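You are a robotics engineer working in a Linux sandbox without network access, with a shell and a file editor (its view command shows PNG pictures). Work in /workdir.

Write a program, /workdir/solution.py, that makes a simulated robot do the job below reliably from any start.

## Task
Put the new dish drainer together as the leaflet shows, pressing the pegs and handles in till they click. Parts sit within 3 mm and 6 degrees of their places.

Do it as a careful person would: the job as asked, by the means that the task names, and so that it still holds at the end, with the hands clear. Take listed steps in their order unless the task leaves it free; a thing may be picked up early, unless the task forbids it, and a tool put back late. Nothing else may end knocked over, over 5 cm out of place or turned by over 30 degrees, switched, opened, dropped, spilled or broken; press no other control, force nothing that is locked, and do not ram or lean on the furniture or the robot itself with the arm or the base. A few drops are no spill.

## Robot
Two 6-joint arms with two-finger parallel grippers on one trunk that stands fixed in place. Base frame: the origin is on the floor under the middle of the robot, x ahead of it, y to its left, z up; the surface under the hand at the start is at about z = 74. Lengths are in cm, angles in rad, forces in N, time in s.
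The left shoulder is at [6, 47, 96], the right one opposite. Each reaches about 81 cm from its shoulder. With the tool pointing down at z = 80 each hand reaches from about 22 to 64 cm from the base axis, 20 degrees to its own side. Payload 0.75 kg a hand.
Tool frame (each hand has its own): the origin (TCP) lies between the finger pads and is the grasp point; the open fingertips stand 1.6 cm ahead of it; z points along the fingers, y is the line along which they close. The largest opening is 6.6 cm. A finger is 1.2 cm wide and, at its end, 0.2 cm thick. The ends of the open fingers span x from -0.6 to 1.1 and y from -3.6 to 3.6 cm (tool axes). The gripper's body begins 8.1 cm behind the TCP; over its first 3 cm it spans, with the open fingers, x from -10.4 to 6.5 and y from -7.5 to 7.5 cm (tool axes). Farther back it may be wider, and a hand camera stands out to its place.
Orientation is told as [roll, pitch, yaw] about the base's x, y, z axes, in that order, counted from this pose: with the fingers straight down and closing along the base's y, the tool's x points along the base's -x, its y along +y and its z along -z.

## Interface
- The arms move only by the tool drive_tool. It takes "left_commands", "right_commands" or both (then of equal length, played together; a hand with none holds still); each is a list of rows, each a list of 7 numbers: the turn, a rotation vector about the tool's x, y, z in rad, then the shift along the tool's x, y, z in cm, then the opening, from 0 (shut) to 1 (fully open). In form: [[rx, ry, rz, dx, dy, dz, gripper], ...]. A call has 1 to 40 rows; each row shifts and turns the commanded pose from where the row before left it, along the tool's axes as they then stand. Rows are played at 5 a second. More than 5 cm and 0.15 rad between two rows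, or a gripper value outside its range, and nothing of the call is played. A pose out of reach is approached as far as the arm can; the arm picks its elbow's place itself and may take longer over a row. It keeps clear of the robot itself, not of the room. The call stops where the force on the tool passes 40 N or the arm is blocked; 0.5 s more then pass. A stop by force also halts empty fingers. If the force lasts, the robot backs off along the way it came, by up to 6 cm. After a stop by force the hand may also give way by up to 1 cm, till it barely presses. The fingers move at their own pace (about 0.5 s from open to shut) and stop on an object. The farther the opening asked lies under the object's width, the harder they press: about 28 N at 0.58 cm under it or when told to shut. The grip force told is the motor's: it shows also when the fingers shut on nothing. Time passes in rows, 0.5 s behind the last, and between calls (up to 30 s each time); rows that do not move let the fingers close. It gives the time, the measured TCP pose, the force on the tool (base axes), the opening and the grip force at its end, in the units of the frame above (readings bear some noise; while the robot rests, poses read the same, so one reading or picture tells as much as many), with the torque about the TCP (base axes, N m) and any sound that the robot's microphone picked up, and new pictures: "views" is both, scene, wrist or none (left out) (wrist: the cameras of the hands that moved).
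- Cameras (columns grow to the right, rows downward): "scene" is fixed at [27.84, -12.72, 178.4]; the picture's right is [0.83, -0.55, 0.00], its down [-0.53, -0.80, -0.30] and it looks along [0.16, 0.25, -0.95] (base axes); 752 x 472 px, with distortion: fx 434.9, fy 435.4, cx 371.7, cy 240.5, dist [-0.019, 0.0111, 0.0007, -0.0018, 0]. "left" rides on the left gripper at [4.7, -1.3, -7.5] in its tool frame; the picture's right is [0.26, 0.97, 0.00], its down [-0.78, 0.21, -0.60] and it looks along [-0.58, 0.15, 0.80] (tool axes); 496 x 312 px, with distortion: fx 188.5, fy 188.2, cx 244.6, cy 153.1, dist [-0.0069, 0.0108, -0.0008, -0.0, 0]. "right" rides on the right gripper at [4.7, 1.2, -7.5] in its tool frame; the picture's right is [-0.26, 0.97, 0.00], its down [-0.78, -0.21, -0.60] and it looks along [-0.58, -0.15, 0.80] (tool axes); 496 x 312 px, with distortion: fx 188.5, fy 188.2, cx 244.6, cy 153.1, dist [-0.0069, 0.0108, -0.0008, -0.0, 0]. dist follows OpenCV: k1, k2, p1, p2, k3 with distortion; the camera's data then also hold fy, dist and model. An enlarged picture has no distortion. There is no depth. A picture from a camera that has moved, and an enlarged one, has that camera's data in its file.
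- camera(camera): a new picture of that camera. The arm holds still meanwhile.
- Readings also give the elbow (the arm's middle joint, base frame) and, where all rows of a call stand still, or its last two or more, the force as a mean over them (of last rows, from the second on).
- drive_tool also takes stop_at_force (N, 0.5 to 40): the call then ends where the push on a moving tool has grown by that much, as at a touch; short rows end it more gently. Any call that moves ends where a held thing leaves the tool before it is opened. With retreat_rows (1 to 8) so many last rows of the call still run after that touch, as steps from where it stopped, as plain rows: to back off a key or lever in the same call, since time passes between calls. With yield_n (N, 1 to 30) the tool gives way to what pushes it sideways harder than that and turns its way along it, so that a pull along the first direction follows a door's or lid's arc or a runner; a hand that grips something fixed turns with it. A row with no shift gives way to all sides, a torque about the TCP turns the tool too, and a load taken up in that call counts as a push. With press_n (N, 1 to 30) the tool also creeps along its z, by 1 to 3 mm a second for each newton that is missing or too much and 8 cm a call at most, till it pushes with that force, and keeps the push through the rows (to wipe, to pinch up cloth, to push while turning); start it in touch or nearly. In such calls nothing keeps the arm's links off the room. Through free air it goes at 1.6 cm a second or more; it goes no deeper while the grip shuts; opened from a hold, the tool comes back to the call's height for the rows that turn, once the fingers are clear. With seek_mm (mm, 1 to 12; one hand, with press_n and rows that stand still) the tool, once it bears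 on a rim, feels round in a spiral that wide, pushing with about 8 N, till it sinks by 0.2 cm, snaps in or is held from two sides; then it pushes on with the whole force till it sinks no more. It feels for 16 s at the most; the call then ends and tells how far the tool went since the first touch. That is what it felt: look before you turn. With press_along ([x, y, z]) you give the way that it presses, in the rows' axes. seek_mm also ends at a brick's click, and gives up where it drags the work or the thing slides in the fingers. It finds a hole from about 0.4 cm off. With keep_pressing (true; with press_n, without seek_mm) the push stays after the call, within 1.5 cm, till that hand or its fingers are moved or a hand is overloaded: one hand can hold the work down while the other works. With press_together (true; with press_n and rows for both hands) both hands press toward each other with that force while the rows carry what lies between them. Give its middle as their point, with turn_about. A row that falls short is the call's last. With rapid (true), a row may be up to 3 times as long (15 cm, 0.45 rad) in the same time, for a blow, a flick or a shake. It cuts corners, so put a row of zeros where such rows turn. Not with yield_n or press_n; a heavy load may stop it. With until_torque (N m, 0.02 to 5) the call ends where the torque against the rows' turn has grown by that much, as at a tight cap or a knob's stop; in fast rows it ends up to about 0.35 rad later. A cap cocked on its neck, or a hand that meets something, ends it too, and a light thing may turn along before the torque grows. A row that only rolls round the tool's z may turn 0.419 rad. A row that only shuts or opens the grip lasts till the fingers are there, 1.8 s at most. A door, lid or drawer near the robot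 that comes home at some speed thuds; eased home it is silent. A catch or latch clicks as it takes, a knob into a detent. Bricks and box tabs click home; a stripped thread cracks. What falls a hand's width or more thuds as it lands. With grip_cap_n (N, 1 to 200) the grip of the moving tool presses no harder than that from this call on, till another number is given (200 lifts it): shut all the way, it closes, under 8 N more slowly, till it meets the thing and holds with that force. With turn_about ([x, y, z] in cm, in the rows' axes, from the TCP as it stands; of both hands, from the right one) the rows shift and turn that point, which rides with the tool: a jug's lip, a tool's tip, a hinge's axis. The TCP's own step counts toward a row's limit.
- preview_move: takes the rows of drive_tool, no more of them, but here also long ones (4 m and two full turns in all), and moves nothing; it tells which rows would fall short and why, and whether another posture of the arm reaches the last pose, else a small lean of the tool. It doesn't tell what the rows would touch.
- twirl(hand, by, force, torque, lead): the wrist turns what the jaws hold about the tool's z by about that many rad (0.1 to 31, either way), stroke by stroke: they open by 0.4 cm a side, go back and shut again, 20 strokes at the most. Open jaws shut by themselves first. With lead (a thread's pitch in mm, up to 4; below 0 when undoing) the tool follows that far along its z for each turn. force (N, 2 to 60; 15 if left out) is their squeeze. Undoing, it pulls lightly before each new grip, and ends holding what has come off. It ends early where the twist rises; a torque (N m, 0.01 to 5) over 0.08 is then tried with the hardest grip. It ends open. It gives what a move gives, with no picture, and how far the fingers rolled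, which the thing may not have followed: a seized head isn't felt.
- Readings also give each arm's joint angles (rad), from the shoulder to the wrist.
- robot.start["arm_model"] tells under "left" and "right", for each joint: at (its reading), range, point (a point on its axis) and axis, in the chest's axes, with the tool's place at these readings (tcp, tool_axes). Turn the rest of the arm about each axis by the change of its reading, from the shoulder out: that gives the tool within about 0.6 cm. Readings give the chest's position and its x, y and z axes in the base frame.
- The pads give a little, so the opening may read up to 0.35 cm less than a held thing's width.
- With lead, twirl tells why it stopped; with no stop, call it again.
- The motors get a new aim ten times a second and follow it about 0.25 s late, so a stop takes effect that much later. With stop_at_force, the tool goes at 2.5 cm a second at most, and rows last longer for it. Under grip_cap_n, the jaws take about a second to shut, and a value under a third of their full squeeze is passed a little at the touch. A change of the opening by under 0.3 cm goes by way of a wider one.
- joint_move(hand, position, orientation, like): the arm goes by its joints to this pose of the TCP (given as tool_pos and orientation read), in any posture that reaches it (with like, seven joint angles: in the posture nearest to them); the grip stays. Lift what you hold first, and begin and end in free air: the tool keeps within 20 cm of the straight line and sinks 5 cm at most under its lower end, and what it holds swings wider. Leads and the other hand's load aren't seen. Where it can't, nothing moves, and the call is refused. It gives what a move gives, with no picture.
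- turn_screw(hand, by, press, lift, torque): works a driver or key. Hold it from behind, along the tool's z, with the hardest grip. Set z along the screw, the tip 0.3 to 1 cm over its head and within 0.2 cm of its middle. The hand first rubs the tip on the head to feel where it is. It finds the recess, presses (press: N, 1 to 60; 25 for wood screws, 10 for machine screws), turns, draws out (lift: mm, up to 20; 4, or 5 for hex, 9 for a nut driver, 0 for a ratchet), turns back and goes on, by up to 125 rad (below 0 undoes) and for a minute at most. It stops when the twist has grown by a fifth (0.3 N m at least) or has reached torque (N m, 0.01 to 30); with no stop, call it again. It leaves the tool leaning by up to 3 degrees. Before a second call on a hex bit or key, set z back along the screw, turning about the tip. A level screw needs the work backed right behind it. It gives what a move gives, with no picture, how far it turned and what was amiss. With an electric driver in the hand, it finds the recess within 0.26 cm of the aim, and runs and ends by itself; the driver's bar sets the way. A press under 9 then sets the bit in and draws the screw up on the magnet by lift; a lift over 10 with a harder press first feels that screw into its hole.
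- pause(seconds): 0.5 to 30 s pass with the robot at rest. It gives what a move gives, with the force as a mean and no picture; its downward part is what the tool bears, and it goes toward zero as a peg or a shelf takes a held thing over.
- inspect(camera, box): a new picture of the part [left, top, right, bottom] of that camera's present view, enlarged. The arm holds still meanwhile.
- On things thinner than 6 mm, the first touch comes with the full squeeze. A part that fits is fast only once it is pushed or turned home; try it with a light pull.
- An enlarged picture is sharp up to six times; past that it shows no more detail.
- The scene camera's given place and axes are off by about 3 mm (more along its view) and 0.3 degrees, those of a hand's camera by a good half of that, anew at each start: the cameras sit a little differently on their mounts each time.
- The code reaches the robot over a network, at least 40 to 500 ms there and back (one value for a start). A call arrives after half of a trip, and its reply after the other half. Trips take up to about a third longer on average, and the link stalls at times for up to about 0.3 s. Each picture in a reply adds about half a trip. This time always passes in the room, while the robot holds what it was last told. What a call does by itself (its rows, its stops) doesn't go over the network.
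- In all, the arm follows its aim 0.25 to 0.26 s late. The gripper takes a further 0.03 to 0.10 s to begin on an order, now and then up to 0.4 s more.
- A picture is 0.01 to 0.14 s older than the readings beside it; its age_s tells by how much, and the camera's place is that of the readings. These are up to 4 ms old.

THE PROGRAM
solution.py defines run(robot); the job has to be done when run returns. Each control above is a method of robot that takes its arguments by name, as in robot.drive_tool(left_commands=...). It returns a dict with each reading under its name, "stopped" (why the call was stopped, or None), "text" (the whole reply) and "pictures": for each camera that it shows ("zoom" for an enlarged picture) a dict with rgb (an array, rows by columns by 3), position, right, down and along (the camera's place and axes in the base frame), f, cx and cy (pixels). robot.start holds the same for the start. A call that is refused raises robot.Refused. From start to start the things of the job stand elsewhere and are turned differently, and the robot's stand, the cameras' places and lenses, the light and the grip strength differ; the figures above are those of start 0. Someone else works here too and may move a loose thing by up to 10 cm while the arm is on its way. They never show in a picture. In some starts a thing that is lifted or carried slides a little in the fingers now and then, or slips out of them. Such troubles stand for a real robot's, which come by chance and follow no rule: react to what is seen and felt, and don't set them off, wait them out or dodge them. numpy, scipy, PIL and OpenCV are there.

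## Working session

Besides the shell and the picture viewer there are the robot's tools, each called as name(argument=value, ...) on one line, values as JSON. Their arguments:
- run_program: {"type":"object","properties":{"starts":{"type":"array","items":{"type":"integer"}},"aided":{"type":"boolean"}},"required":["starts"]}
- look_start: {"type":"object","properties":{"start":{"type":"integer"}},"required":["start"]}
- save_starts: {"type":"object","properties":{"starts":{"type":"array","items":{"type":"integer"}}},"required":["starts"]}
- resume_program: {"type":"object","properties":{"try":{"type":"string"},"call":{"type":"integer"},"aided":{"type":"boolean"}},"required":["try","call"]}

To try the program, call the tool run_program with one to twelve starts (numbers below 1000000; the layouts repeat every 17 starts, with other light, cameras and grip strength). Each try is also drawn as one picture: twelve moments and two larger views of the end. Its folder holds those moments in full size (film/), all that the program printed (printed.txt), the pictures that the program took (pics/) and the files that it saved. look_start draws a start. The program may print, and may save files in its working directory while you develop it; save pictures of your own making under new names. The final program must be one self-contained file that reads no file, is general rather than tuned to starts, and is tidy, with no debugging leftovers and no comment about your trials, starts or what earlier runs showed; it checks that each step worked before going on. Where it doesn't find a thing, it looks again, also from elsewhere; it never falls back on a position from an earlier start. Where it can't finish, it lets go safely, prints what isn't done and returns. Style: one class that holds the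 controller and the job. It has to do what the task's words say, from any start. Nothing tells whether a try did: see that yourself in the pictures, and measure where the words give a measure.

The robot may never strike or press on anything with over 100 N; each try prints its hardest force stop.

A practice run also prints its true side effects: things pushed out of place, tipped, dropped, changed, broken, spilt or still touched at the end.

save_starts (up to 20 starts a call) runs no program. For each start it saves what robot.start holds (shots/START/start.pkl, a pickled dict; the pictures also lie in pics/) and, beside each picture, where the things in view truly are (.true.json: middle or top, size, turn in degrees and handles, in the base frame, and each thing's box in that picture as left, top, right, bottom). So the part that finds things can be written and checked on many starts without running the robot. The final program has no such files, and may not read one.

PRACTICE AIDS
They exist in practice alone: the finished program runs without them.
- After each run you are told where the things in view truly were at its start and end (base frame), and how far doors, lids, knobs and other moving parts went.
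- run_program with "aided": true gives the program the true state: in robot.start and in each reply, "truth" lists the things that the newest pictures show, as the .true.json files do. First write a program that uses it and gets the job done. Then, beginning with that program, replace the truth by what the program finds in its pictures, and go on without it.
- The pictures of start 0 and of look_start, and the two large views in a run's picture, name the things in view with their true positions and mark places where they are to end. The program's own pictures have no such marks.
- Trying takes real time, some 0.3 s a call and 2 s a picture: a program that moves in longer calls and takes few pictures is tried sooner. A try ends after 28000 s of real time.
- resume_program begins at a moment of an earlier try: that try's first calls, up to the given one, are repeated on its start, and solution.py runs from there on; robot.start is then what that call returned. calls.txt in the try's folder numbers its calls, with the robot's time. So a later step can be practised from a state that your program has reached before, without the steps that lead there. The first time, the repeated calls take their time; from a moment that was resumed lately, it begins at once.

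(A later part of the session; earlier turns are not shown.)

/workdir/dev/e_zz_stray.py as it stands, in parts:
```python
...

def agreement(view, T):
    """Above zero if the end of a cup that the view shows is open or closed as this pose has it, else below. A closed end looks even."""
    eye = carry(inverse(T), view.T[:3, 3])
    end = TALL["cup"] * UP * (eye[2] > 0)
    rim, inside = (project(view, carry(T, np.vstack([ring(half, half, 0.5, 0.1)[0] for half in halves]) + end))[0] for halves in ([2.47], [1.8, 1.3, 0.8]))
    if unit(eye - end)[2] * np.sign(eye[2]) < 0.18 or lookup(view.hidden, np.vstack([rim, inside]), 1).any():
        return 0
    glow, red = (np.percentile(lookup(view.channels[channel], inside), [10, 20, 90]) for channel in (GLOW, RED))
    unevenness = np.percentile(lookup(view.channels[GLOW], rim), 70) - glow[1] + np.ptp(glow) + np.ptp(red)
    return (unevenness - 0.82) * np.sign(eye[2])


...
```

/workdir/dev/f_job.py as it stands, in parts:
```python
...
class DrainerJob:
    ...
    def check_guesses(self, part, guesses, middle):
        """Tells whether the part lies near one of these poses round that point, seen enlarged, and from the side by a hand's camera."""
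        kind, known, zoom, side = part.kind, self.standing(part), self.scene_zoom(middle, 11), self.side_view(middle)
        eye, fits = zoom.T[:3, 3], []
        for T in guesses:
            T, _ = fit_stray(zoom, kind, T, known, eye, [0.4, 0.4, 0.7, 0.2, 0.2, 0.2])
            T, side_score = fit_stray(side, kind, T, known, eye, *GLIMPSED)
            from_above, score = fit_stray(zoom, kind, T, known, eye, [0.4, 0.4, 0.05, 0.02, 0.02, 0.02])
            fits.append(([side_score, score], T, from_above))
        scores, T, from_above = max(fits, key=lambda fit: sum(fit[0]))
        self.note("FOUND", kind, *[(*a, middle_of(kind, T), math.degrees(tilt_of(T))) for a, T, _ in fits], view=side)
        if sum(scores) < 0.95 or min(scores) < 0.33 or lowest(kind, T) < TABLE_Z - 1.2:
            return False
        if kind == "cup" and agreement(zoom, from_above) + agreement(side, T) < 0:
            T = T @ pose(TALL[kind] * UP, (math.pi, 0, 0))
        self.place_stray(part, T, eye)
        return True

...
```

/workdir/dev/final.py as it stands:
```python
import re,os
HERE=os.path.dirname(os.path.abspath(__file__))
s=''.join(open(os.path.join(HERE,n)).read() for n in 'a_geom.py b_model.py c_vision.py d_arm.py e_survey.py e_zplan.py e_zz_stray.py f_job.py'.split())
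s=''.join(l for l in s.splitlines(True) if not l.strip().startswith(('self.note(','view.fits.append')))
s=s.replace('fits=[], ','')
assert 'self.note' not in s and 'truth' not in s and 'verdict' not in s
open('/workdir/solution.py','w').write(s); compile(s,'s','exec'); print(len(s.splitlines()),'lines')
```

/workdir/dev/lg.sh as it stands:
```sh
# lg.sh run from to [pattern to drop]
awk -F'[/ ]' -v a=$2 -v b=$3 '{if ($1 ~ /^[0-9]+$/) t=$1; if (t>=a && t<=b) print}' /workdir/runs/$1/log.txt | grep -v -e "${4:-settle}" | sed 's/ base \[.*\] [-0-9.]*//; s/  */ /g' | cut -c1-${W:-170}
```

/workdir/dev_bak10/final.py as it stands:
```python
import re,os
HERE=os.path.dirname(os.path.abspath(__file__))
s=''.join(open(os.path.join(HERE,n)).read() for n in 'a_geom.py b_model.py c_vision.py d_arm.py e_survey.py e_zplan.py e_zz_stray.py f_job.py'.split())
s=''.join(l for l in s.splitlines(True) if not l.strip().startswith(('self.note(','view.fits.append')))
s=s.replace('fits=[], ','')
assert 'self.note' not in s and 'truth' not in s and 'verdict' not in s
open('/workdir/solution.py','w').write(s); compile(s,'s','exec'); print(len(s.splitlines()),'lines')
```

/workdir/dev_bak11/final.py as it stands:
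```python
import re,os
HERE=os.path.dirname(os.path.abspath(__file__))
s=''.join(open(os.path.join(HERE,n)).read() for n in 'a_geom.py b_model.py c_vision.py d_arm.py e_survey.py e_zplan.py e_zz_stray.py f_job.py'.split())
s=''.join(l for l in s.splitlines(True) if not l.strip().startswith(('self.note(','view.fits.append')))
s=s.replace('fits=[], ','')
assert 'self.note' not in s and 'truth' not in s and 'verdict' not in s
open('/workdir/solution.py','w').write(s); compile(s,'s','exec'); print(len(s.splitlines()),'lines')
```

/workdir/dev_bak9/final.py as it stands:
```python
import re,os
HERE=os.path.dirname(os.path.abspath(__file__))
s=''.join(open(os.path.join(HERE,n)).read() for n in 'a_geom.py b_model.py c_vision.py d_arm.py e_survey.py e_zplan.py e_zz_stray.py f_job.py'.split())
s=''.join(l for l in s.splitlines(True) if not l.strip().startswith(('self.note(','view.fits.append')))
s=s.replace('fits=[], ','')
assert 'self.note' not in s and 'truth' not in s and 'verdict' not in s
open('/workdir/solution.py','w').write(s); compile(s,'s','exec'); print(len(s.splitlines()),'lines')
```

```bash
cd /workdir/dev; sed -i 's/^def agreement(view, T):/def way_round(view, T):/' e_zz_stray.py; sed -i 's/agreement(zoom, from_above) + agreement(side, T)/way_round(zoom, from_above) + way_round(side, T)/' f_job.py; cat >> lint.py <<'E'
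import collections
print('dups',[k for k,v in collections.Counter([s.name for s in tree.body if isinstance(s,ast.FunctionDef)]+['.'+m.name for s in tree.body if isinstance(s,ast.ClassDef) for m in s.body if isinstance(m,ast.FunctionDef)]).items() if v>1])
E
cd ..; python dev/final.py; python dev/lint.py; W=200 sh dev/lg.sh 039_start123 290 520 | grep -v "settle\|hand \|held " | head -90
```

```text
2160 lines
unused globals {'_'}
unused methods {'__init__'}
unread attrs set()
unknown attrs set()
dups []
291/133 FOUND tall (0.88 0.82 [62.48 15.14 78.32] 0.91) (0.35 0.51 [61.56 14.23 77.13] 21.98) (0.20 0.09 [63.24 15.62 77.65] 58.90) (0.26 0.31 [65.93 16.54 75.35] 77.36) (0.19 0.18 [63.64 14.89 79.72]
291/133 PLACED tall None True True [-0.12 -0.04 0.14 | -0.0 0.9 -0.0] 0.00 
291/133 RESCUE tall left 2.13 11 29.39 
302/136 stray 0.83 [-0.14 0.15 0.03 | -1.6 -0.9 0.2] #32
305/139 stray 0.88 [0.05 -0.05 0.10 | -0.1 -0.6 -0.0] #34
322/148 grip 0.49 33.20 
322/149 DELIVER tall base 0.11 
338/157 seen [-0.00 0.01 1.77 | 0.0 0.0 -0.0] TRUE d [-0.22 -0. ] z 1.9 yaw -0 tilt 1 
338/157 over 0 [-0.00 0.01 1.77 | 0.0 0.0 -0.0] TRUE d [-0.22 -0. ] z 1.9 yaw -0 tilt 1 
340/158 down [-0.14 0.06 0.98 | 0.0 0.5 -0.3] TRUE d [-0.34 0.08] z 1.1 yaw -1 tilt 2 
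342/159 touch [0. 0.] [0.06 0.01 0.93 | -0.1 0.0 0.2] TRUE d [-0.22 -0. ] z 1.1 yaw -0 tilt 2 
342/160 seen [0.06 0.02 1.00 | 0.1 0.1 0.2] TRUE d [-0.22 -0. ] z 1.1 yaw -0 tilt 2 
345/161 touch [0. 0.22] [0.12 0.13 0.92 | -0.1 -0.1 0.2] TRUE d [-0.24 0.1 ] z 1.0 yaw -0 tilt 3 
345/162 seen [0.12 0.09 0.99 | -0.6 -0.1 0.6] TRUE d [-0.24 0.1 ] z 1.0 yaw -0 tilt 3 
347/163 touch [ 0. -0.22] [0.10 0.06 0.87 | 0.0 0.0 -0.1] TRUE d [-0.34 0.08] z 0.9 yaw -1 tilt 4 
349/164 touch [ 0. -0.22] [0.16 0.03 0.82 | 0.0 -0.2 -0.0] TRUE d [-0.34 0.08] z 0.9 yaw -1 tilt 4 
349/165 seen [-0.07 0.01 0.87 | 0.0 1.6 0.1] TRUE d [-0.34 0.08] z 0.9 yaw -1 tilt 4 
359/172 seen [0.25 0.07 1.72 | 0.1 0.2 -0.3] TRUE d [-0.02 0.03] z 1.8 yaw -1 tilt 3 
359/172 over 1 [0.25 0.07 1.72 | 0.1 0.2 -0.3] TRUE d [-0.02 0.03] z 1.8 yaw -1 tilt 3 
362/173 down [0.01 0.12 0.91 | 0.1 0.4 -0.2] TRUE d [-0.34 0.08] z 1.0 yaw -1 tilt 3 
363/174 touch [0.2 0. ] [0.26 0.07 0.81 | 0.1 -0.2 0.1] TRUE d [-0.24 0.1 ] z 0.9 yaw -1 tilt 4 
363/175 seen [0.03 0.07 0.87 | 0.1 1.5 0.1] TRUE d [-0.24 0.1 ] z 0.9 yaw -1 tilt 4 
367/176 touch [0.2 0.22] [0.01 0.12 0.90 | 0.0 0.2 0.2] TRUE d [-0.34 0.08] z 1.0 yaw -1 tilt 3 
367/177 seen [-0.07 0.09 0.94 | -0.4 1.1 0.2] TRUE d [-0.34 0.08] z 1.0 yaw -1 tilt 3 
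370/178 touch [ 0.2 -0.22] [0.26 -0.01 0.90 | 0.2 0.0 0.1] TRUE d [-0.12 0.01] z 1.0 yaw -1 tilt 3 
370/179 seen [0.27 0.10 0.96 | 0.7 0.1 0.1] TRUE d [-0.12 0.01] z 1.0 yaw -1 tilt 3 
376/184 seen [-0.24 -0.02 1.75 | -0.1 -0.2 0.1] TRUE d [-0.71 -0.09] z 1.8 yaw -1 tilt 3 
376/184 over 2 [-0.24 -0.02 1.75 | -0.1 -0.2 0.1] TRUE d [-0.71 -0.09] z 1.8 yaw -1 tilt 3 
378/185 down [-0.44 0.18 0.94 | 0.2 0.3 -0.2] TRUE d [-0.85 0.09] z 1.0 yaw -1 tilt 3 
380/186 touch [-0.2 0. ] [-0.21 0.10 0.88 | 0.3 0.1 0.1] TRUE d [-0.63 0.03] z 1.0 yaw -1 tilt 3 
380/187 seen [-0.25 0.10 0.96 | 0.6 0.2 0.3] TRUE d [-0.63 0.03] z 1.0 yaw -1 tilt 3 
383/188 touch [-0.2 0.22] [-0.19 0.12 0.85 | -0.1 0.0 0.3] TRUE d [-0.65 0.12] z 0.9 yaw -1 tilt 4 
384/189 touch [-0.2 0.22] [-0.17 0.13 0.83 | -0.1 0.0 0.3] TRUE d [-0.65 0.12] z 0.9 yaw -1 tilt 4 
384/190 seen [-0.17 0.10 0.92 | -0.2 0.1 0.4] TRUE d [-0.65 0.12] z 0.9 yaw -1 tilt 4 
387/191 touch [-0.2 -0.22] [-0.25 0.08 0.92 | 0.3 0.2 0.4] TRUE d [-0.73 0.01] z 0.9 yaw -1 tilt 5 
387/192 seen [-0.32 0.09 0.91 | 0.3 0.7 0.5] TRUE d [-0.73 0.01] z 0.9 yaw -1 tilt 5 
399/200 seen [0.09 -0.20 1.66 | -0.0 -0.3 -0.0] TRUE d [-0.4 -0.14] z 1.6 yaw -1 tilt 4 
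407/205 seen [0.15 -0.18 1.62 | -0.3 -0.1 0.0] TRUE d [-0.28 -0.22] z 1.6 yaw -1 tilt 4 
407/205 over 3 [0.15 -0.18 1.62 | -0.3 -0.1 0.0] TRUE d [-0.28 -0.22] z 1.6 yaw -1 tilt 4 
410/206 down [-0.18 0.10 1.05 | 0.1 0.5 0.2] TRUE d [-0.63 0.03] z 1.0 yaw -1 tilt 4 
412/207 touch [0. 0.] [0.06 0.10 0.97 | 0.2 -0.1 0.2] TRUE d [-0.44 0.06] z 0.9 yaw -1 tilt 4 
412/208 seen [0.08 0.11 0.98 | 0.1 -0.1 0.2] TRUE d [-0.44 0.06] z 0.9 yaw -1 tilt 4 
414/209 touch [0. 0.22] [-0.01 0.08 0.94 | -0.1 -0.1 0.2] TRUE d [-0.53 0.04] z 0.9 yaw -1 tilt 4 
414/210 seen [-0.03 0.09 0.95 | -0.1 0.1 0.2] TRUE d [-0.53 0.04] z 0.9 yaw -1 tilt 4 
417/211 touch [ 0. -0.22] [-0.00 0.10 0.89 | 0.3 0.0 0.1] TRUE d [-0.53 0.04] z 0.9 yaw -1 tilt 4 
417/212 seen [-0.13 0.09 0.91 | 0.3 0.9 0.2] TRUE d [-0.53 0.04] z 0.9 yaw -1 tilt 4 
417/212 TROUBLE the tall hoop does not go in 
426/215 survey base 0.66 [43.27 14.35] -100.14 
426/215 survey hoop_tray 0.73 [54.79 44.97] 0.04 
426/215 survey peg_tray 0.71 [ 55.77 -16.35] 0.03 
426/216 survey cup 0.70 [ 55.05 -33.88 74. ] 33.34 
426/217 survey cup 0.65 [ 53.09 -11.71 74.4 ] -1.78 
426/217 view #57
426/217 DELIVER tall base 0.21 
448/226 seen [-0.06 -0.12 1.73 | -0.2 0.1 0.5] TRUE d [-0.5 -0.15] z 1.7 yaw -1 tilt 4 
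448/226 over 0 [-0.06 -0.12 1.73 | -0.2 0.1 0.5] TRUE d [-0.5 -0.15] z 1.7 yaw -1 tilt 4 
451/227 down [-0.08 0.08 0.95 | 0.2 0.3 0.1] TRUE d [-0.53 0.04] z 1.0 yaw -1 tilt 4 
452/228 touch [0. 0.] [0.05 0.08 0.94 | 0.2 -0.1 0.1] TRUE d [-0.44 0.06] z 0.9 yaw -1 tilt 4 
452/229 seen [-0.11 0.05 0.97 | 0.0 1.3 -0.0] TRUE d [-0.44 0.06] z 0.9 yaw -1 tilt 4 
455/230 touch [0. 0.22] [0.04 0.07 0.98 | 0.1 0.2 0.1] TRUE d [-0.34 0.08] z 1.0 yaw -1 tilt 3 
455/231 seen [-0.05 0.08 1.02 | 0.1 0.7 0.1] TRUE d [-0.34 0.08] z 1.0 yaw -1 tilt 3 
458/232 touch [ 0. -0.22] [0.24 0.01 0.92 | 0.3 -0.1 0.2] TRUE d [-0.22 -0. ] z 0.9 yaw -1 tilt 4 
458/233 seen [0.24 0.05 0.97 | 0.4 -0.1 0.1] TRUE d [-0.22 -0. ] z 0.9 yaw -1 tilt 4 
464/238 seen [0.18 -0.01 1.92 | 0.1 0.7 -0.1] TRUE d [-0.22 -0. ] z 1.9 yaw -1 tilt 4 
464/238 over 1 [0.18 -0.01 1.92 | 0.1 0.7 -0.1] TRUE d [-0.22 -0. ] z 1.9 yaw -1 tilt 4 
467/239 down [-0.02 0.03 0.98 | 0.2 0.4 0.1] TRUE d [-0.44 0.06] z 1.0 yaw -1 tilt 4 
468/240 touch [0.2 0. ] [0.37 -0.03 0.74 | 0.1 -0.1 0.1] TRUE d [-0.22 -0. ] z 0.8 yaw -1 tilt 5 
470/241 touch [0.2 0. ] [0.34 0.04 0.49 | 0.1 -0.4 0.2] TRUE d [-0.34 0.08] z 0.7 yaw -1 tilt 7 
470/242 seen [-0.39 0.07 0.67 | -0.0 4.9 0.3] TRUE d [-0.34 0.08] z 0.7 yaw -1 tilt 7 
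474/243 slid [0.41 0.05 0.62 | 0.2 4.9 0.8] TRUE d [0.39 0. ] z 0.7 yaw -0 tilt 7 
477/244 rocked [0.40 0.03 0.30 | -0.1 -0.1 0.2] TRUE d [0.07 0.05] z 0.4 yaw -1 tilt 3 
479/245 push 4 [0.29 0.07 0.15 | 0.1 -0.2 0.3] TRUE d [0.07 0.05] z 0.2 yaw -1 tilt 2 
479/246 seen [0.55 -0.03 0.18 | -0.7 -0.8 0.5] TRUE d [0.07 0.05] z 0.2 yaw -1 tilt 2 
479/246 RESULT tall 1 
486/251 CHECK tall 0.94 [-0.01 -0.01 0.00 | -0.1 0.0 -0.3] 0.96 TRUE d [-0.02 0.03] z 0.1 yaw -1 tilt 0 #69
492/253 survey base 0.65 [43.41 14.34] -100.43 
492/253 survey hoop_tray 0.73 [54.79 44.97] 0.04 
492/253 survey peg_tray 0.71 [ 55.77 -16.35] 0.04 
492/254 survey cup 0.70 [ 55.05 -33.88 74. ] 33.34 
492/255 survey cup 0.65 [ 53.09 -11.71 74.4 ] -1.78 
492/255 view #70
492/255 REVISIT tall left 
504/259 CHECK tall 0.96 [-0.01 -0.03 0.00 | -0.2 0.1 0.4] 0.97 TRUE d [ 0.13 -0.07] z 0.1 yaw 0 tilt 0 #73
504/259 PLAN 4382 tall2 low5 low4 low3 cup6 cup7 handle9 (left [-10.55 -8.88] 0 [49.66 10.59] -2.93) handle8 (left [-11.05 -8.88] 0 [45.91 8.09] -2.93) peg13 peg12 peg11 peg10 
504/259 FIT (tall -6.00 4.20 1.57) left 0.13 0.20 
515/263 part 0.88 [-0.03 -0.11 0.00 | -0.8 0.0 0.1] 
```

```bash
cd /workdir; python dev/final.py; cp solution.py clean_v3.py; rm -rf dev_bak12; cp -r dev dev_bak12; grep -c "note\|truth" solution.py; grep -n "note\|truth" solution.py | head
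```

```text
2160 lines
1
1791:        """Looks whether the part that was let go stands in its socket as it should; if not, notes how it stands."""
```

run_program(starts=[124,125,126,127,128,129,130,131,132,133,134,135])

```text
start 124: the program ran to its end; ended at 1130 s after 484 calls; force stops 0; side effects: none; picture: runs/040_start124/film.png
truly, at the start (base frame, cm): drainer base middle [51.8, 0.1, 75.2], turned 85.0 degrees; tall plate hoop middle [64.1, 40.1, 79.1], turned -88.0 degrees; tall plate hoop middle [50.3, 32.7, 79.1], turned -88.0 degrees; tall plate hoop middle [64.5, 26.1, 79.1], turned -88.0 degrees; low plate hoop middle [50.1, 39.6, 77.7], turned -88.0 degrees; low plate hoop middle [64.3, 33.1, 77.7], turned -88.0 degrees; low plate hoop middle [50.5, 25.7, 77.7], turned -88.0 degrees; cutlery cup middle [52.4, -29.6, 79.1], turned 19.0 degrees; cutlery cup middle [37.7, -37.4, 78.7], turned -14.0 degrees; tumbler peg middle [46.1, -25.7, 79.1], turned 93.0 degrees; tumbler peg middle [46.4, -30.7, 79.1], turned 93.0 degrees; tumbler peg middle [46.6, -35.7, 79.1], turned 93.0 degrees; tumbler peg middle [46.9, -40.7, 79.1], turned 93.0 degrees; drainer handle middle [63.1, -34.4, 77.6], turned -87.0 degrees; drainer handle middle [63.4, -40.4, 77.6], turned -87.0 degrees; peg packing tray middle [57.0, -32.7, 74.8], turned -87.0 degrees
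truly, at the end (base frame, cm): drainer base middle [50.6, -2.3, 75.2], turned -32.0 degrees; tall plate hoop middle [45.3, 5.9, 79.2], turned 148.0 degrees; tall plate hoop middle [42.8, 7.5, 79.2], turned 149.0 degrees; tall plate hoop middle [47.8, 4.4, 79.2], turned 148.0 degrees; low plate hoop middle [52.7, 1.4, 77.8], turned 148.0 degrees; low plate hoop middle [50.2, 2.9, 77.8], turned 149.0 degrees; low plate hoop middle [55.1, -0.2, 77.8], turned 148.0 degrees; cutlery cup middle [58.8, -7.2, 79.2], turned 58.0 degrees; cutlery cup middle [62.5, -1.2, 79.2], turned 58.0 degrees; tumbler peg middle [55.9, -14.1, 79.2], turned 120.0 degrees; tumbler peg middle [49.9, -10.3, 79.2], turned 118.0 degrees; tumbler peg middle [43.8, -6.5, 79.3], turned 149.0 degrees; tumbler peg middle [37.6, -2.8, 79.2], turned 149.0 degrees; drainer handle middle [37.7, 5.7, 77.7], turned -32.0 degrees; drainer handle middle [63.6, -10.3, 77.7], turned -32.0 degrees
The drainer is put together.

start 125: the program ran to its end; ended at 1039 s after 480 calls; force stops 0; side effects: none; picture: runs/040_start125/film.png
truly, at the start (base frame, cm): drainer base middle [52.3, 10.8, 75.2], turned -94.0 degrees; tall plate hoop middle [53.9, 49.3, 79.1], turned -93.0 degrees; tall plate hoop middle [39.6, 43.1, 79.1], turned -93.0 degrees; tall plate hoop middle [53.1, 35.3, 79.1], turned -93.0 degrees; low plate hoop middle [40.0, 50.1, 77.7], turned -93.0 degrees; low plate hoop middle [53.5, 42.3, 77.7], turned -93.0 degrees; low plate hoop middle [39.2, 36.1, 77.7], turned -93.0 degrees; cutlery cup middle [64.6, -20.6, 78.7], turned -37.0 degrees; cutlery cup middle [29.6, -3.1, 78.7], turned 63.0 degrees; tumbler peg middle [35.0, -14.0, 79.1], turned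 90.0 degrees; tumbler peg middle [35.0, -19.0, 79.1], turned 90.0 degrees; tumbler peg middle [35.0, -24.0, 79.1], turned 90.0 degrees; tumbler peg middle [35.0, -29.0, 79.1], turned 90.0 degrees; drainer handle middle [51.5, -23.5, 77.6], turned -90.0 degrees; drainer handle middle [51.5, -29.5, 77.6], turned -90.0 degrees; peg packing tray middle [45.5, -21.5, 74.8], turned -90.0 degrees
truly, at the end (base frame, cm): drainer base middle [41.3, 5.8, 75.2], turned -15.0 degrees; tall plate hoop middle [36.6, 11.3, 79.2], turned -14.0 degrees; tall plate hoop middle [30.9, 12.8, 79.2], turned -15.0 degrees; tall plate hoop middle [33.7, 12.0, 79.2], turned -14.0 degrees; low plate hoop middle [42.2, 9.8, 77.8], turned -15.0 degrees; low plate hoop middle [45.0, 9.1, 77.8], turned -15.0 degrees; low plate hoop middle [39.4, 10.6, 77.8], turned 166.0 degrees; cutlery cup middle [52.3, 10.3, 79.2], turned -15.0 degrees; cutlery cup middle [50.5, 3.5, 79.2], turned 75.0 degrees; tumbler peg middle [29.0, 1.5, 79.2], turned -75.0 degrees; tumbler peg middle [35.9, -0.4, 79.2], turned 136.0 degrees; tumbler peg middle [43.0, -2.1, 79.2], turned 135.0 degrees; tumbler peg middle [49.9, -3.9, 79.2], turned 45.0 degrees; drainer handle middle [56.0, 1.9, 77.7], turned -15.0 degrees; drainer handle middle [26.6, 9.6, 77.7], turned -15.0 degrees
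the cup is not where it was
The drainer is put together.

start 126: the program ran to its end; ended at 1365 s after 583 calls; force stops 0; side effects: none; picture: runs/040_start126/film.png
truly, at the start (base frame, cm): drainer base middle [54.2, 14.2, 75.2], turned -89.0 degrees; tall plate hoop middle [59.2, 52.0, 79.1], turned -94.0 degrees; tall plate hoop middle [44.7, 46.0, 79.1], turned -94.0 degrees; tall plate hoop middle [58.2, 38.0, 79.1], turned -94.0 degrees; low plate hoop middle [45.2, 53.0, 77.7], turned -94.0 degrees; low plate hoop middle [58.7, 45.0, 77.7], turned -94.0 degrees; low plate hoop middle [44.2, 39.0, 77.7], turned -94.0 degrees; cutlery cup middle [38.3, -33.6, 78.7], turned 113.0 degrees; cutlery cup middle [35.0, 6.0, 78.7], turned 37.0 degrees; tumbler peg middle [40.0, -9.0, 79.1], turned 90.0 degrees; tumbler peg middle [40.0, -14.0, 79.1], turned 90.0 degrees; tumbler peg middle [40.0, -19.0, 79.1], turned 90.0 degrees; tumbler peg middle [40.0, -24.0, 79.1], turned 90.0 degrees; drainer handle middle [56.5, -18.5, 77.6], turned -90.0 degrees; drainer handle middle [56.5, -24.5, 77.6], turned -90.0 degrees; hoop packing tray middle [51.7, 45.5, 74.8], turned -94.0 degrees
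truly, at the end (base frame, cm): drainer base middle [46.0, 7.4, 75.2], turned -8.0 degrees; tall plate hoop middle [40.6, 12.5, 79.2], turned -8.0 degrees; tall plate hoop middle [34.9, 13.3, 79.2], turned -8.0 degrees; tall plate hoop middle [37.8, 12.9, 79.2], turned -8.0 degrees; low plate hoop middle [46.4, 11.6, 77.8], turned -8.0 degrees; low plate hoop middle [49.3, 11.2, 77.8], turned -8.0 degrees; low plate hoop middle [43.5, 12.0, 77.8], turned -8.0 degrees; cutlery cup middle [56.4, 13.2, 79.2], turned -8.0 degrees; cutlery cup middle [55.4, 6.3, 79.2], turned 82.0 degrees; tumbler peg middle [34.3, 1.8, 79.2], turned 142.0 degrees; tumbler peg middle [41.4, 0.7, 79.2], turned 141.0 degrees; tumbler peg middle [48.5, -0.3, 79.2], turned 140.0 degrees; tumbler peg middle [55.7, -1.2, 79.2], turned 49.0 degrees; drainer handle middle [30.9, 9.6, 77.7], turned -8.0 degrees; drainer handle middle [61.0, 5.3, 77.7], turned -8.0 degrees
The drainer is put together.

start 127: the program ran to its end; ended at 1061 s after 442 calls; force stops 0; side effects: none; picture: runs/040_start127/film.png
truly, at the start (base frame, cm): drainer base middle [48.6, 10.2, 75.2], turned 157.0 degrees; tall plate hoop middle [57.7, 48.3, 79.1], turned -88.0 degrees; tall plate hoop middle [43.9, 40.9, 79.1], turned -88.0 degrees; tall plate hoop middle [58.1, 34.3, 79.1], turned -88.0 degrees; low plate hoop middle [43.7, 47.9, 77.7], turned -88.0 degrees; low plate hoop middle [57.9, 41.3, 77.7], turned -88.0 degrees; low plate hoop middle [44.1, 33.9, 77.7], turned -88.0 degrees; cutlery cup middle [47.0, -24.5, 79.1], turned 180.0 degrees; cutlery cup middle [53.1, -39.2, 78.7], turned -65.0 degrees; tumbler peg middle [40.0, -14.0, 79.1], turned 90.0 degrees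; tumbler peg middle [40.0, -19.0, 79.1], turned 90.0 degrees; tumbler peg middle [40.0, -24.0, 79.1], turned 90.0 degrees; tumbler peg middle [40.0, -29.0, 79.1], turned 90.0 degrees; drainer handle middle [56.5, -23.5, 77.6], turned -90.0 degrees; drainer handle middle [56.5, -29.5, 77.6], turned -90.0 degrees; hoop packing tray middle [50.9, 41.1, 74.8], turned -88.0 degrees
truly, at the end (base frame, cm): drainer base middle [45.2, 4.5, 75.2], turned -11.0 degrees; tall plate hoop middle [37.2, 10.2, 79.2], turned -11.0 degrees; tall plate hoop middle [34.4, 10.8, 79.2], turned -11.0 degrees; tall plate hoop middle [40.0, 9.7, 79.2], turned -11.0 degrees; low plate hoop middle [45.8, 8.6, 77.8], turned -11.0 degrees; low plate hoop middle [48.6, 8.1, 77.8], turned 169.0 degrees; low plate hoop middle [42.9, 9.2, 77.8], turned -11.0 degrees; cutlery cup middle [54.5, 2.9, 79.2], turned -101.0 degrees; cutlery cup middle [55.8, 9.7, 79.2], turned 79.0 degrees; tumbler peg middle [33.2, -0.7, 79.2], turned 19.0 degrees; tumbler peg middle [40.3, -2.0, 79.2], turned 139.0 degrees; tumbler peg middle [47.3, -3.3, 79.2], turned 138.0 degrees; tumbler peg middle [54.4, -4.6, 79.2], turned 49.0 degrees; drainer handle middle [60.1, 1.6, 77.7], turned -11.0 degrees; drainer handle middle [30.2, 7.3, 77.7], turned -11.0 degrees
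The drainer is put together.

start 128: the program ran to its end; ended at 1006 s after 505 calls; force stops 0; side effects: none; picture: runs/040_start128/film.png
truly, at the start (base frame, cm): drainer base middle [48.3, 4.6, 75.2], turned -86.0 degrees; tall plate hoop middle [55.1, 44.0, 79.1], turned -95.0 degrees; tall plate hoop middle [40.6, 38.1, 79.1], turned -95.0 degrees; tall plate hoop middle [54.0, 30.0, 79.1], turned -95.0 degrees; low plate hoop middle [41.2, 45.1, 77.7], turned -95.0 degrees; low plate hoop middle [54.6, 37.0, 77.7], turned -95.0 degrees; low plate hoop middle [40.0, 31.2, 77.7], turned -95.0 degrees; cutlery cup middle [29.9, -5.2, 78.7], turned 101.0 degrees; cutlery cup middle [39.7, -44.3, 78.7], turned 19.0 degrees; tumbler peg middle [35.0, -19.0, 79.1], turned 90.0 degrees; tumbler peg middle [35.0, -24.0, 79.1], turned 90.0 degrees; tumbler peg middle [35.0, -29.0, 79.1], turned 90.0 degrees; tumbler peg middle [35.0, -34.0, 79.1], turned 90.0 degrees; drainer handle middle [51.5, -28.5, 77.6], turned -90.0 degrees; drainer handle middle [51.5, -34.5, 77.6], turned -90.0 degrees; hoop packing tray middle [47.6, 37.6, 74.8], turned -95.0 degrees
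truly, at the end (base frame, cm): drainer base middle [41.8, 2.2, 75.2], turned -28.0 degrees; tall plate hoop middle [36.0, 10.1, 79.2], turned -28.0 degrees; tall plate hoop middle [33.4, 11.5, 79.2], turned -28.0 degrees; tall plate hoop middle [38.5, 8.8, 79.2], turned -28.0 degrees; low plate hoop middle [43.7, 6.0, 77.8], turned 152.0 degrees; low plate hoop middle [41.1, 7.3, 77.8], turned -28.0 degrees; low plate hoop middle [46.2, 4.6, 77.8], turned -28.0 degrees; cutlery cup middle [50.3, -2.1, 79.2], turned 151.0 degrees; cutlery cup middle [53.6, 4.0, 79.2], turned 152.0 degrees; tumbler peg middle [48.0, -9.3, 79.2], turned 121.0 degrees; tumbler peg middle [41.6, -5.9, 79.2], turned 31.0 degrees; tumbler peg middle [35.2, -2.5, 79.2], turned 32.0 degrees; tumbler peg middle [28.8, 0.9, 79.2], turned 62.0 degrees; drainer handle middle [55.2, -5.0, 77.7], turned -28.0 degrees; drainer handle middle [28.5, 9.4, 77.7], turned -29.0 degrees
The drainer is put together.

start 129: the program ran to its end; ended at 1203 s after 587 calls; force stops 0; side effects: none; picture: runs/040_start129/film.png
truly, at the start (base frame, cm): drainer base middle [55.5, -0.3, 75.2], turned -89.0 degrees; tall plate hoop middle [60.1, 38.9, 79.1], turned -88.0 degrees; tall plate hoop middle [46.4, 31.3, 79.1], turned -88.0 degrees; tall plate hoop middle [60.7, 24.9, 79.1], turned -88.0 degrees; low plate hoop middle [46.1, 38.3, 77.7], turned -88.0 degrees; low plate hoop middle [60.4, 31.9, 77.7], turned -88.0 degrees; low plate hoop middle [46.7, 24.3, 77.7], turned -88.0 degrees; cutlery cup middle [46.9, -36.4, 79.1], turned -11.0 degrees; cutlery cup middle [34.9, -5.4, 78.7], turned 138.0 degrees; tumbler peg middle [41.3, -24.5, 79.1], turned 90.0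 degrees; tumbler peg middle [41.4, -29.5, 79.1], turned 90.0 degrees; tumbler peg middle [41.4, -34.5, 79.1], turned 90.0 degrees; tumbler peg middle [41.4, -39.5, 79.1], turned 90.0 degrees; drainer handle middle [57.9, -33.8, 77.6], turned -90.0 degrees; drainer handle middle [57.9, -39.8, 77.6], turned -90.0 degrees
truly, at the end (base frame, cm): drainer base middle [45.9, -0.4, 75.2], turned -28.0 degrees; tall plate hoop middle [40.0, 7.6, 79.2], turned -28.0 degrees; tall plate hoop middle [37.5, 8.9, 79.2], turned -28.0 degrees; tall plate hoop middle [42.6, 6.2, 79.2], turned 152.0 degrees; low plate hoop middle [45.2, 4.8, 77.8], turned -28.0 degrees; low plate hoop middle [50.3, 2.1, 77.8], turned -28.0 degrees; low plate hoop middle [47.7, 3.5, 77.8], turned -28.0 degrees; cutlery cup middle [54.4, -4.6, 79.2], turned 62.0 degrees; cutlery cup middle [57.7, 1.5, 79.2], turned 152.0 degrees; tumbler peg middle [52.1, -11.8, 79.2], turned 122.0 degrees; tumbler peg middle [45.7, -8.4, 79.2], turned 123.0 degrees; tumbler peg middle [39.3, -4.9, 79.2], turned 32.0 degrees; tumbler peg middle [33.0, -1.6, 79.2], turned 55.0 degrees; drainer handle middle [59.3, -7.5, 77.7], turned -28.0 degrees; drainer handle middle [32.5, 6.8, 77.7], turned -29.0 degrees
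the left arm was stopped: stopped in row 13 (left hand): the held thing left the tool; the commanded pose is now the measured one
the tall hoop has slipped out of the fingers
The drainer is put together.

start 130: the program ran to its end; ended at 1290 s after 573 calls; force stops 0; side effects: none; picture: runs/040_start130/film.png
truly, at the start (base frame, cm): drainer base middle [49.1, -4.7, 75.2], turned -86.0 degrees; tall plate hoop middle [54.7, 33.7, 79.1], turned -89.0 degrees; tall plate hoop middle [40.8, 26.5, 79.1], turned -89.0 degrees; tall plate hoop middle [55.0, 19.7, 79.1], turned -89.0 degrees; low plate hoop middle [40.7, 33.5, 77.7], turned -89.0 degrees; low plate hoop middle [54.8, 26.7, 77.7], turned -89.0 degrees; low plate hoop middle [41.0, 19.5, 77.7], turned -89.0 degrees; cutlery cup middle [29.3, -7.4, 78.7], turned 164.0 degrees; cutlery cup middle [50.1, -30.3, 79.1], turned -19.0 degrees; tumbler peg middle [35.0, -29.0, 79.1], turned 90.0 degrees; tumbler peg middle [35.0, -34.0, 79.1], turned 90.0 degrees; tumbler peg middle [35.0, -39.0, 79.1], turned 90.0 degrees; tumbler peg middle [35.0, -44.0, 79.1], turned 90.0 degrees; drainer handle middle [51.5, -38.5, 77.6], turned -90.0 degrees; drainer handle middle [51.5, -44.5, 77.6], turned -90.0 degrees; hoop packing tray middle [47.8, 26.6, 74.8], turned -89.0 degrees
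truly, at the end (base frame, cm): drainer base middle [41.2, -4.2, 75.2], turned -36.0 degrees; tall plate hoop middle [36.5, 4.5, 79.2], turned 144.0 degrees; tall plate hoop middle [34.2, 6.2, 79.2], turned 144.0 degrees; tall plate hoop middle [38.9, 2.8, 79.2], turned 144.0 degrees; low plate hoop middle [43.5, -0.7, 77.8], turned 144.0 degrees; low plate hoop middle [41.2, 1.1, 77.8], turned -36.0 degrees; low plate hoop middle [45.9, -2.3, 77.8], turned 144.0 degrees; cutlery cup middle [53.1, -4.0, 79.2], turned -126.0 degrees; cutlery cup middle [49.0, -9.6, 79.2], turned -36.0 degrees; tumbler peg middle [45.6, -16.3, 79.2], turned 54.0 degrees; tumbler peg middle [39.8, -12.1, 79.2], turned 54.0 degrees; tumbler peg middle [34.0, -7.8, 79.3], turned 55.0 degrees; tumbler peg middle [28.2, -3.6, 79.2], turned 54.0 degrees; drainer handle middle [29.0, 4.8, 77.7], turned -36.0 degrees; drainer handle middle [53.5, -13.2, 77.7], turned -36.0 degrees
the left arm was stopped: stopped in row 16 (left hand): the held thing left the tool; the commanded pose is now the measured one
the low hoop has slipped out of the fingers
the cup is not where it was
The drainer is put together.

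start 131: the program ran to its end; ended at 883 s after 463 calls; force stops 0; side effects: none; picture: runs/040_start131/film.png
truly, at the start (base frame, cm): drainer base middle [44.5, 1.2, 75.2], turned 1.0 degrees; tall plate hoop middle [53.8, 41.6, 79.1], turned -93.0 degrees; tall plate hoop middle [39.4, 35.5, 79.1], turned -93.0 degrees; tall plate hoop middle [52.9, 27.6, 79.1], turned -93.0 degrees; low plate hoop middle [39.8, 42.4, 77.7], turned -93.0 degrees; low plate hoop middle [53.3, 34.6, 77.7], turned -93.0 degrees; low plate hoop middle [39.0, 28.5, 77.7], turned -93.0 degrees; cutlery cup middle [43.9, -21.4, 79.1], turned 42.0 degrees; cutlery cup middle [33.0, -44.8, 78.7], turned 95.0 degrees; tumbler peg middle [37.1, -19.2, 79.1], turned 93.0 degrees; tumbler peg middle [37.4, -24.2, 79.1], turned 93.0 degrees; tumbler peg middle [37.6, -29.2, 79.1], turned 93.0 degrees; tumbler peg middle [37.8, -34.2, 79.1], turned 93.0 degrees; drainer handle middle [54.1, -28.0, 77.6], turned -87.0 degrees; drainer handle middle [54.3, -34.0, 77.6], turned -87.0 degrees; peg packing tray middle [48.0, -26.3, 74.8], turned -87.0 degrees
truly, at the end (base frame, cm): drainer base middle [41.2, 1.0, 75.2], turned -8.0 degrees; tall plate hoop middle [33.0, 6.4, 79.2], turned -8.0 degrees; tall plate hoop middle [30.2, 6.9, 79.2], turned -8.0 degrees; tall plate hoop middle [35.9, 6.0, 79.2], turned -8.0 degrees; low plate hoop middle [41.7, 5.2, 77.8], turned -8.0 degrees; low plate hoop middle [44.5, 4.8, 77.8], turned -8.0 degrees; low plate hoop middle [38.8, 5.6, 77.8], turned -8.0 degrees; cutlery cup middle [50.7, -0.2, 79.2], turned -8.0 degrees; cutlery cup middle [51.6, 6.7, 79.2], turned 82.0 degrees; tumbler peg middle [50.8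, -7.7, 79.2], turned 141.0 degrees; tumbler peg middle [43.7, -6.7, 79.2], turned 140.0 degrees; tumbler peg middle [36.5, -5.7, 79.2], turned 83.0 degrees; tumbler peg middle [29.4, -4.5, 79.2], turned 82.0 degrees; drainer handle middle [56.3, -1.2, 77.7], turned -8.0 degrees; drainer handle middle [26.2, 3.2, 77.7], turned -8.0 degrees
The drainer is put together.

start 132: the program ran to its end; ended at 967 s after 437 calls; force stops 0; side effects: none; picture: runs/040_start132/film.png
truly, at the start (base frame, cm): drainer base middle [42.1, -4.7, 75.2], turned -94.0 degrees; tall plate hoop middle [54.2, 33.1, 79.1], turned -91.0 degrees; tall plate hoop middle [40.2, 26.3, 79.1], turned -91.0 degrees; tall plate hoop middle [54.1, 19.1, 79.1], turned -91.0 degrees; low plate hoop middle [40.2, 33.3, 77.7], turned -91.0 degrees; low plate hoop middle [54.2, 26.1, 77.7], turned -91.0 degrees; low plate hoop middle [40.1, 19.3, 77.7], turned -91.0 degrees; cutlery cup middle [55.6, -33.5, 79.1], turned 102.0 degrees; cutlery cup middle [43.4, -38.2, 79.1], turned -112.0 degrees; tumbler peg middle [35.5, -31.4, 79.1], turned 95.0 degrees; tumbler peg middle [35.9, -36.3, 79.1], turned 95.0 degrees; tumbler peg middle [36.4, -41.3, 79.1], turned 95.0 degrees; tumbler peg middle [36.8, -46.3, 79.1], turned 95.0 degrees; drainer handle middle [52.8, -39.3, 77.6], turned -85.0 degrees; drainer handle middle [53.3, -45.3, 77.6], turned -85.0 degrees; peg packing tray middle [46.6, -37.9, 74.8], turned -85.0 degrees
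truly, at the end (base frame, cm): drainer base middle [40.9, -6.3, 75.2], turned -36.0 degrees; tall plate hoop middle [36.1, 2.3, 79.2], turned 144.0 degrees; tall plate hoop middle [33.7, 4.0, 79.2], turned 145.0 degrees; tall plate hoop middle [38.4, 0.6, 79.2], turned 144.0 degrees; low plate hoop middle [43.2, -2.8, 77.8], turned 144.0 degrees; low plate hoop middle [40.8, -1.1, 77.8], turned -36.0 degrees; low plate hoop middle [45.5, -4.5, 77.8], turned 144.0 degrees; cutlery cup middle [52.8, -6.0, 79.2], turned -125.0 degrees; cutlery cup middle [48.7, -11.7, 79.2], turned -125.0 degrees; tumbler peg middle [45.3, -18.5, 79.3], turned 55.0 degrees; tumbler peg middle [39.6, -14.3, 79.2], turned 54.0 degrees; tumbler peg middle [33.7, -10.1, 79.2], turned 55.0 degrees; tumbler peg middle [27.8, -5.9, 79.2], turned 55.0 degrees; drainer handle middle [28.5, 2.5, 77.7], turned -36.0 degrees; drainer handle middle [53.2, -15.2, 77.7], turned -35.0 degrees
the cup is not where it was
The drainer is put together.

start 133: the program ran to its end; ended at 1060 s after 459 calls; force stops 0; side effects: none; picture: runs/040_start133/film.png
truly, at the start (base frame, cm): drainer base middle [47.7, 7.7, 75.2], turned -173.0 degrees; tall plate hoop middle [58.6, 41.7, 79.1], turned -93.0 degrees; tall plate hoop middle [44.2, 35.5, 79.1], turned -93.0 degrees; tall plate hoop middle [57.8, 27.7, 79.1], turned -93.0 degrees; low plate hoop middle [44.6, 42.5, 77.7], turned -93.0 degrees; low plate hoop middle [58.2, 34.7, 77.7], turned -93.0 degrees; low plate hoop middle [43.8, 28.5, 77.7], turned -93.0 degrees; cutlery cup middle [50.4, -25.6, 79.1], turned 10.0 degrees; cutlery cup middle [42.3, -10.6, 78.7], turned -14.0 degrees; tumbler peg middle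 [39.7, -21.5, 79.1], turned 92.0 degrees; tumbler peg middle [39.9, -26.5, 79.1], turned 92.0 degrees; tumbler peg middle [40.1, -31.5, 79.1], turned 92.0 degrees; tumbler peg middle [40.3, -36.5, 79.1], turned 92.0 degrees; drainer handle middle [56.5, -30.4, 77.6], turned -88.0 degrees; drainer handle middle [56.8, -36.4, 77.6], turned -88.0 degrees; peg packing tray middle [50.5, -28.6, 74.8], turned -88.0 degrees
truly, at the end (base frame, cm): drainer base middle [45.9, 1.4, 75.2], turned -26.0 degrees; tall plate hoop middle [39.8, 9.2, 79.2], turned -26.0 degrees; tall plate hoop middle [37.2, 10.5, 79.2], turned -26.0 degrees; tall plate hoop middle [42.4, 7.9, 79.2], turned -26.0 degrees; low plate hoop middle [47.6, 5.3, 77.8], turned -26.0 degrees; low plate hoop middle [45.0, 6.6, 77.8], turned -26.0 degrees; low plate hoop middle [50.2, 4.0, 77.8], turned -26.0 degrees; cutlery cup middle [54.4, -2.6, 79.2], turned 64.0 degrees; cutlery cup middle [57.6, 3.6, 79.2], turned -116.0 degrees; tumbler peg middle [52.3, -9.9, 79.2], turned 122.0 degrees; tumbler peg middle [45.9, -6.7, 79.2], turned 124.0 degrees; tumbler peg middle [39.4, -3.6, 79.2], turned 152.0 degrees; tumbler peg middle [33.0, -0.3, 79.2], turned 19.0 degrees; drainer handle middle [59.5, -5.3, 77.7], turned -26.0 degrees; drainer handle middle [32.3, 8.2, 77.7], turned -27.0 degrees
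The drainer is put together.

start 134: the program ran to its end; ended at 938 s after 439 calls; force stops 0; side effects: none; picture: runs/040_start134/film.png
truly, at the start (base frame, cm): drainer base middle [50.8, 0.3, 75.2], turned -84.0 degrees; tall plate hoop middle [52.5, 40.2, 79.1], turned -86.0 degrees; tall plate hoop middle [39.0, 32.2, 79.1], turned -86.0 degrees; tall plate hoop middle [53.5, 26.2, 79.1], turned -86.0 degrees; low plate hoop middle [38.5, 39.2, 77.7], turned -86.0 degrees; low plate hoop middle [53.0, 33.2, 77.7], turned -86.0 degrees; low plate hoop middle [39.5, 25.2, 77.7], turned -86.0 degrees; cutlery cup middle [42.3, -29.2, 79.1], turned -99.0 degrees; cutlery cup middle [32.2, -47.4, 78.7], turned -147.0 degrees; tumbler peg middle [35.0, -24.0, 79.1], turned 90.0 degrees; tumbler peg middle [35.0, -29.0, 79.1], turned 90.0 degrees; tumbler peg middle [35.0, -34.0, 79.1], turned 90.0 degrees; tumbler peg middle [35.0, -39.0, 79.1], turned 90.0 degrees; drainer handle middle [51.5, -33.5, 77.6], turned -90.0 degrees; drainer handle middle [51.5, -39.5, 77.6], turned -90.0 degrees; peg packing tray middle [45.5, -31.5, 74.8], turned -90.0 degrees
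truly, at the end (base frame, cm): drainer base middle [41.3, -1.1, 75.2], turned -40.0 degrees; tall plate hoop middle [37.2, 7.9, 79.2], turned -40.0 degrees; tall plate hoop middle [35.0, 9.7, 79.2], turned -40.0 degrees; tall plate hoop middle [39.4, 6.0, 79.2], turned -40.0 degrees; low plate hoop middle [43.8, 2.3, 77.8], turned -40.0 degrees; low plate hoop middle [41.6, 4.2, 77.8], turned 140.0 degrees; low plate hoop middle [46.1, 0.4, 77.8], turned -40.0 degrees; cutlery cup middle [48.8, -7.0, 79.2], turned -40.0 degrees; cutlery cup middle [53.2, -1.7, 79.2], turned 50.0 degrees; tumbler peg middle [28.5, 0.2, 79.2], turned -69.0 degrees; tumbler peg middle [33.9, -4.4, 79.2], turned -160.0 degrees; tumbler peg middle [39.5, -8.9, 79.2], turned 50.0 degrees; tumbler peg middle [45.0, -13.7, 79.2], turned -159.0 degrees; drainer handle middle [29.7, 8.7, 77.7], turned -40.0 degrees; drainer handle middle [53.0, -10.8, 77.7], turned -39.0 degrees
The drainer is put together.

start 135: the program ran to its end; ended at 943 s after 468 calls; force stops 0; side effects: none; picture: runs/040_start135/film.png
truly, at the start (base frame, cm): drainer base middle [49.1, 11.0, 75.2], turned -87.0 degrees; tall plate hoop middle [52.5, 48.5, 79.1], turned -90.0 degrees; tall plate hoop middle [38.5, 41.5, 79.1], turned -90.0 degrees; tall plate hoop middle [52.5, 34.5, 79.1], turned -90.0 degrees; low plate hoop middle [38.5, 48.5, 77.7], turned -90.0 degrees; low plate hoop middle [52.5, 41.5, 77.7], turned -90.0 degrees; low plate hoop middle [38.5, 34.5, 77.7], turned -90.0 degrees; cutlery cup middle [55.0, -15.0, 79.1], turned -90.0 degrees; cutlery cup middle [34.4, -39.3, 78.7], turned 34.0 degrees; tumbler peg middle [35.0, -14.0, 79.1], turned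 90.0 degrees; tumbler peg middle [35.0, -19.0, 79.1], turned 90.0 degrees; tumbler peg middle [35.0, -24.0, 79.1], turned 90.0 degrees; tumbler peg middle [35.0, -29.0, 79.1], turned 90.0 degrees; drainer handle middle [51.5, -23.5, 77.6], turned -90.0 degrees; drainer handle middle [51.5, -29.5, 77.6], turned -90.0 degrees; peg packing tray middle [45.5, -21.5, 74.8], turned -90.0 degrees
truly, at the end (base frame, cm): drainer base middle [42.3, 2.9, 75.2], turned -29.0 degrees; tall plate hoop middle [39.2, 9.6, 79.2], turned -30.0 degrees; tall plate hoop middle [34.1, 12.4, 79.2], turned -30.0 degrees; tall plate hoop middle [36.7, 11.0, 79.2], turned -29.0 degrees; low plate hoop middle [44.2, 6.7, 77.8], turned -29.0 degrees; low plate hoop middle [46.8, 5.2, 77.8], turned -29.0 degrees; low plate hoop middle [41.7, 8.1, 77.8], turned -29.0 degrees; cutlery cup middle [54.1, 4.5, 79.2], turned 61.0 degrees; cutlery cup middle [50.7, -1.6, 79.2], turned 61.0 degrees; tumbler peg middle [48.2, -8.7, 79.2], turned 120.0 degrees; tumbler peg middle [41.9, -5.1, 79.2], turned 120.0 degrees; tumbler peg middle [35.5, -1.6, 79.2], turned 90.0 degrees; tumbler peg middle [29.3, 1.9, 79.2], turned 121.0 degrees; drainer handle middle [55.6, -4.6, 77.7], turned -30.0 degrees; drainer handle middle [29.1, 10.4, 77.7], turned -29.0 degrees
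The drainer is put together.
```

```bash
cd /workdir; cmp solution.py clean_v3.py && echo same; for f in runs/040_start124/*; do [ -d $f ] && echo "$f/ (dir)" || echo $f; done; head -c 600 runs/040_start124/printed.txt; tail -3 runs/040_start124/calls.txt | cut -c1-200; ls runs/040_start124/film | head -20
```

```text
same
runs/040_start124/calls.txt
runs/040_start124/film/ (dir)
runs/040_start124/film.png
runs/040_start124/pics/ (dir)
runs/040_start124/printed.txt
runs/040_start124/solution.py
The drainer is put together.
482 1121.2 s inspect
483 1124.3 s drive_tool
484 1130.0 s drive_tool
00_0s.png
01_61s.png
02_85s.png
03_138s.png
04_198s.png
05_278s.png
06_345s.png
07_480s.png
08_670s.png
09_882s.png
10_980s.png
11_1130s.png
```

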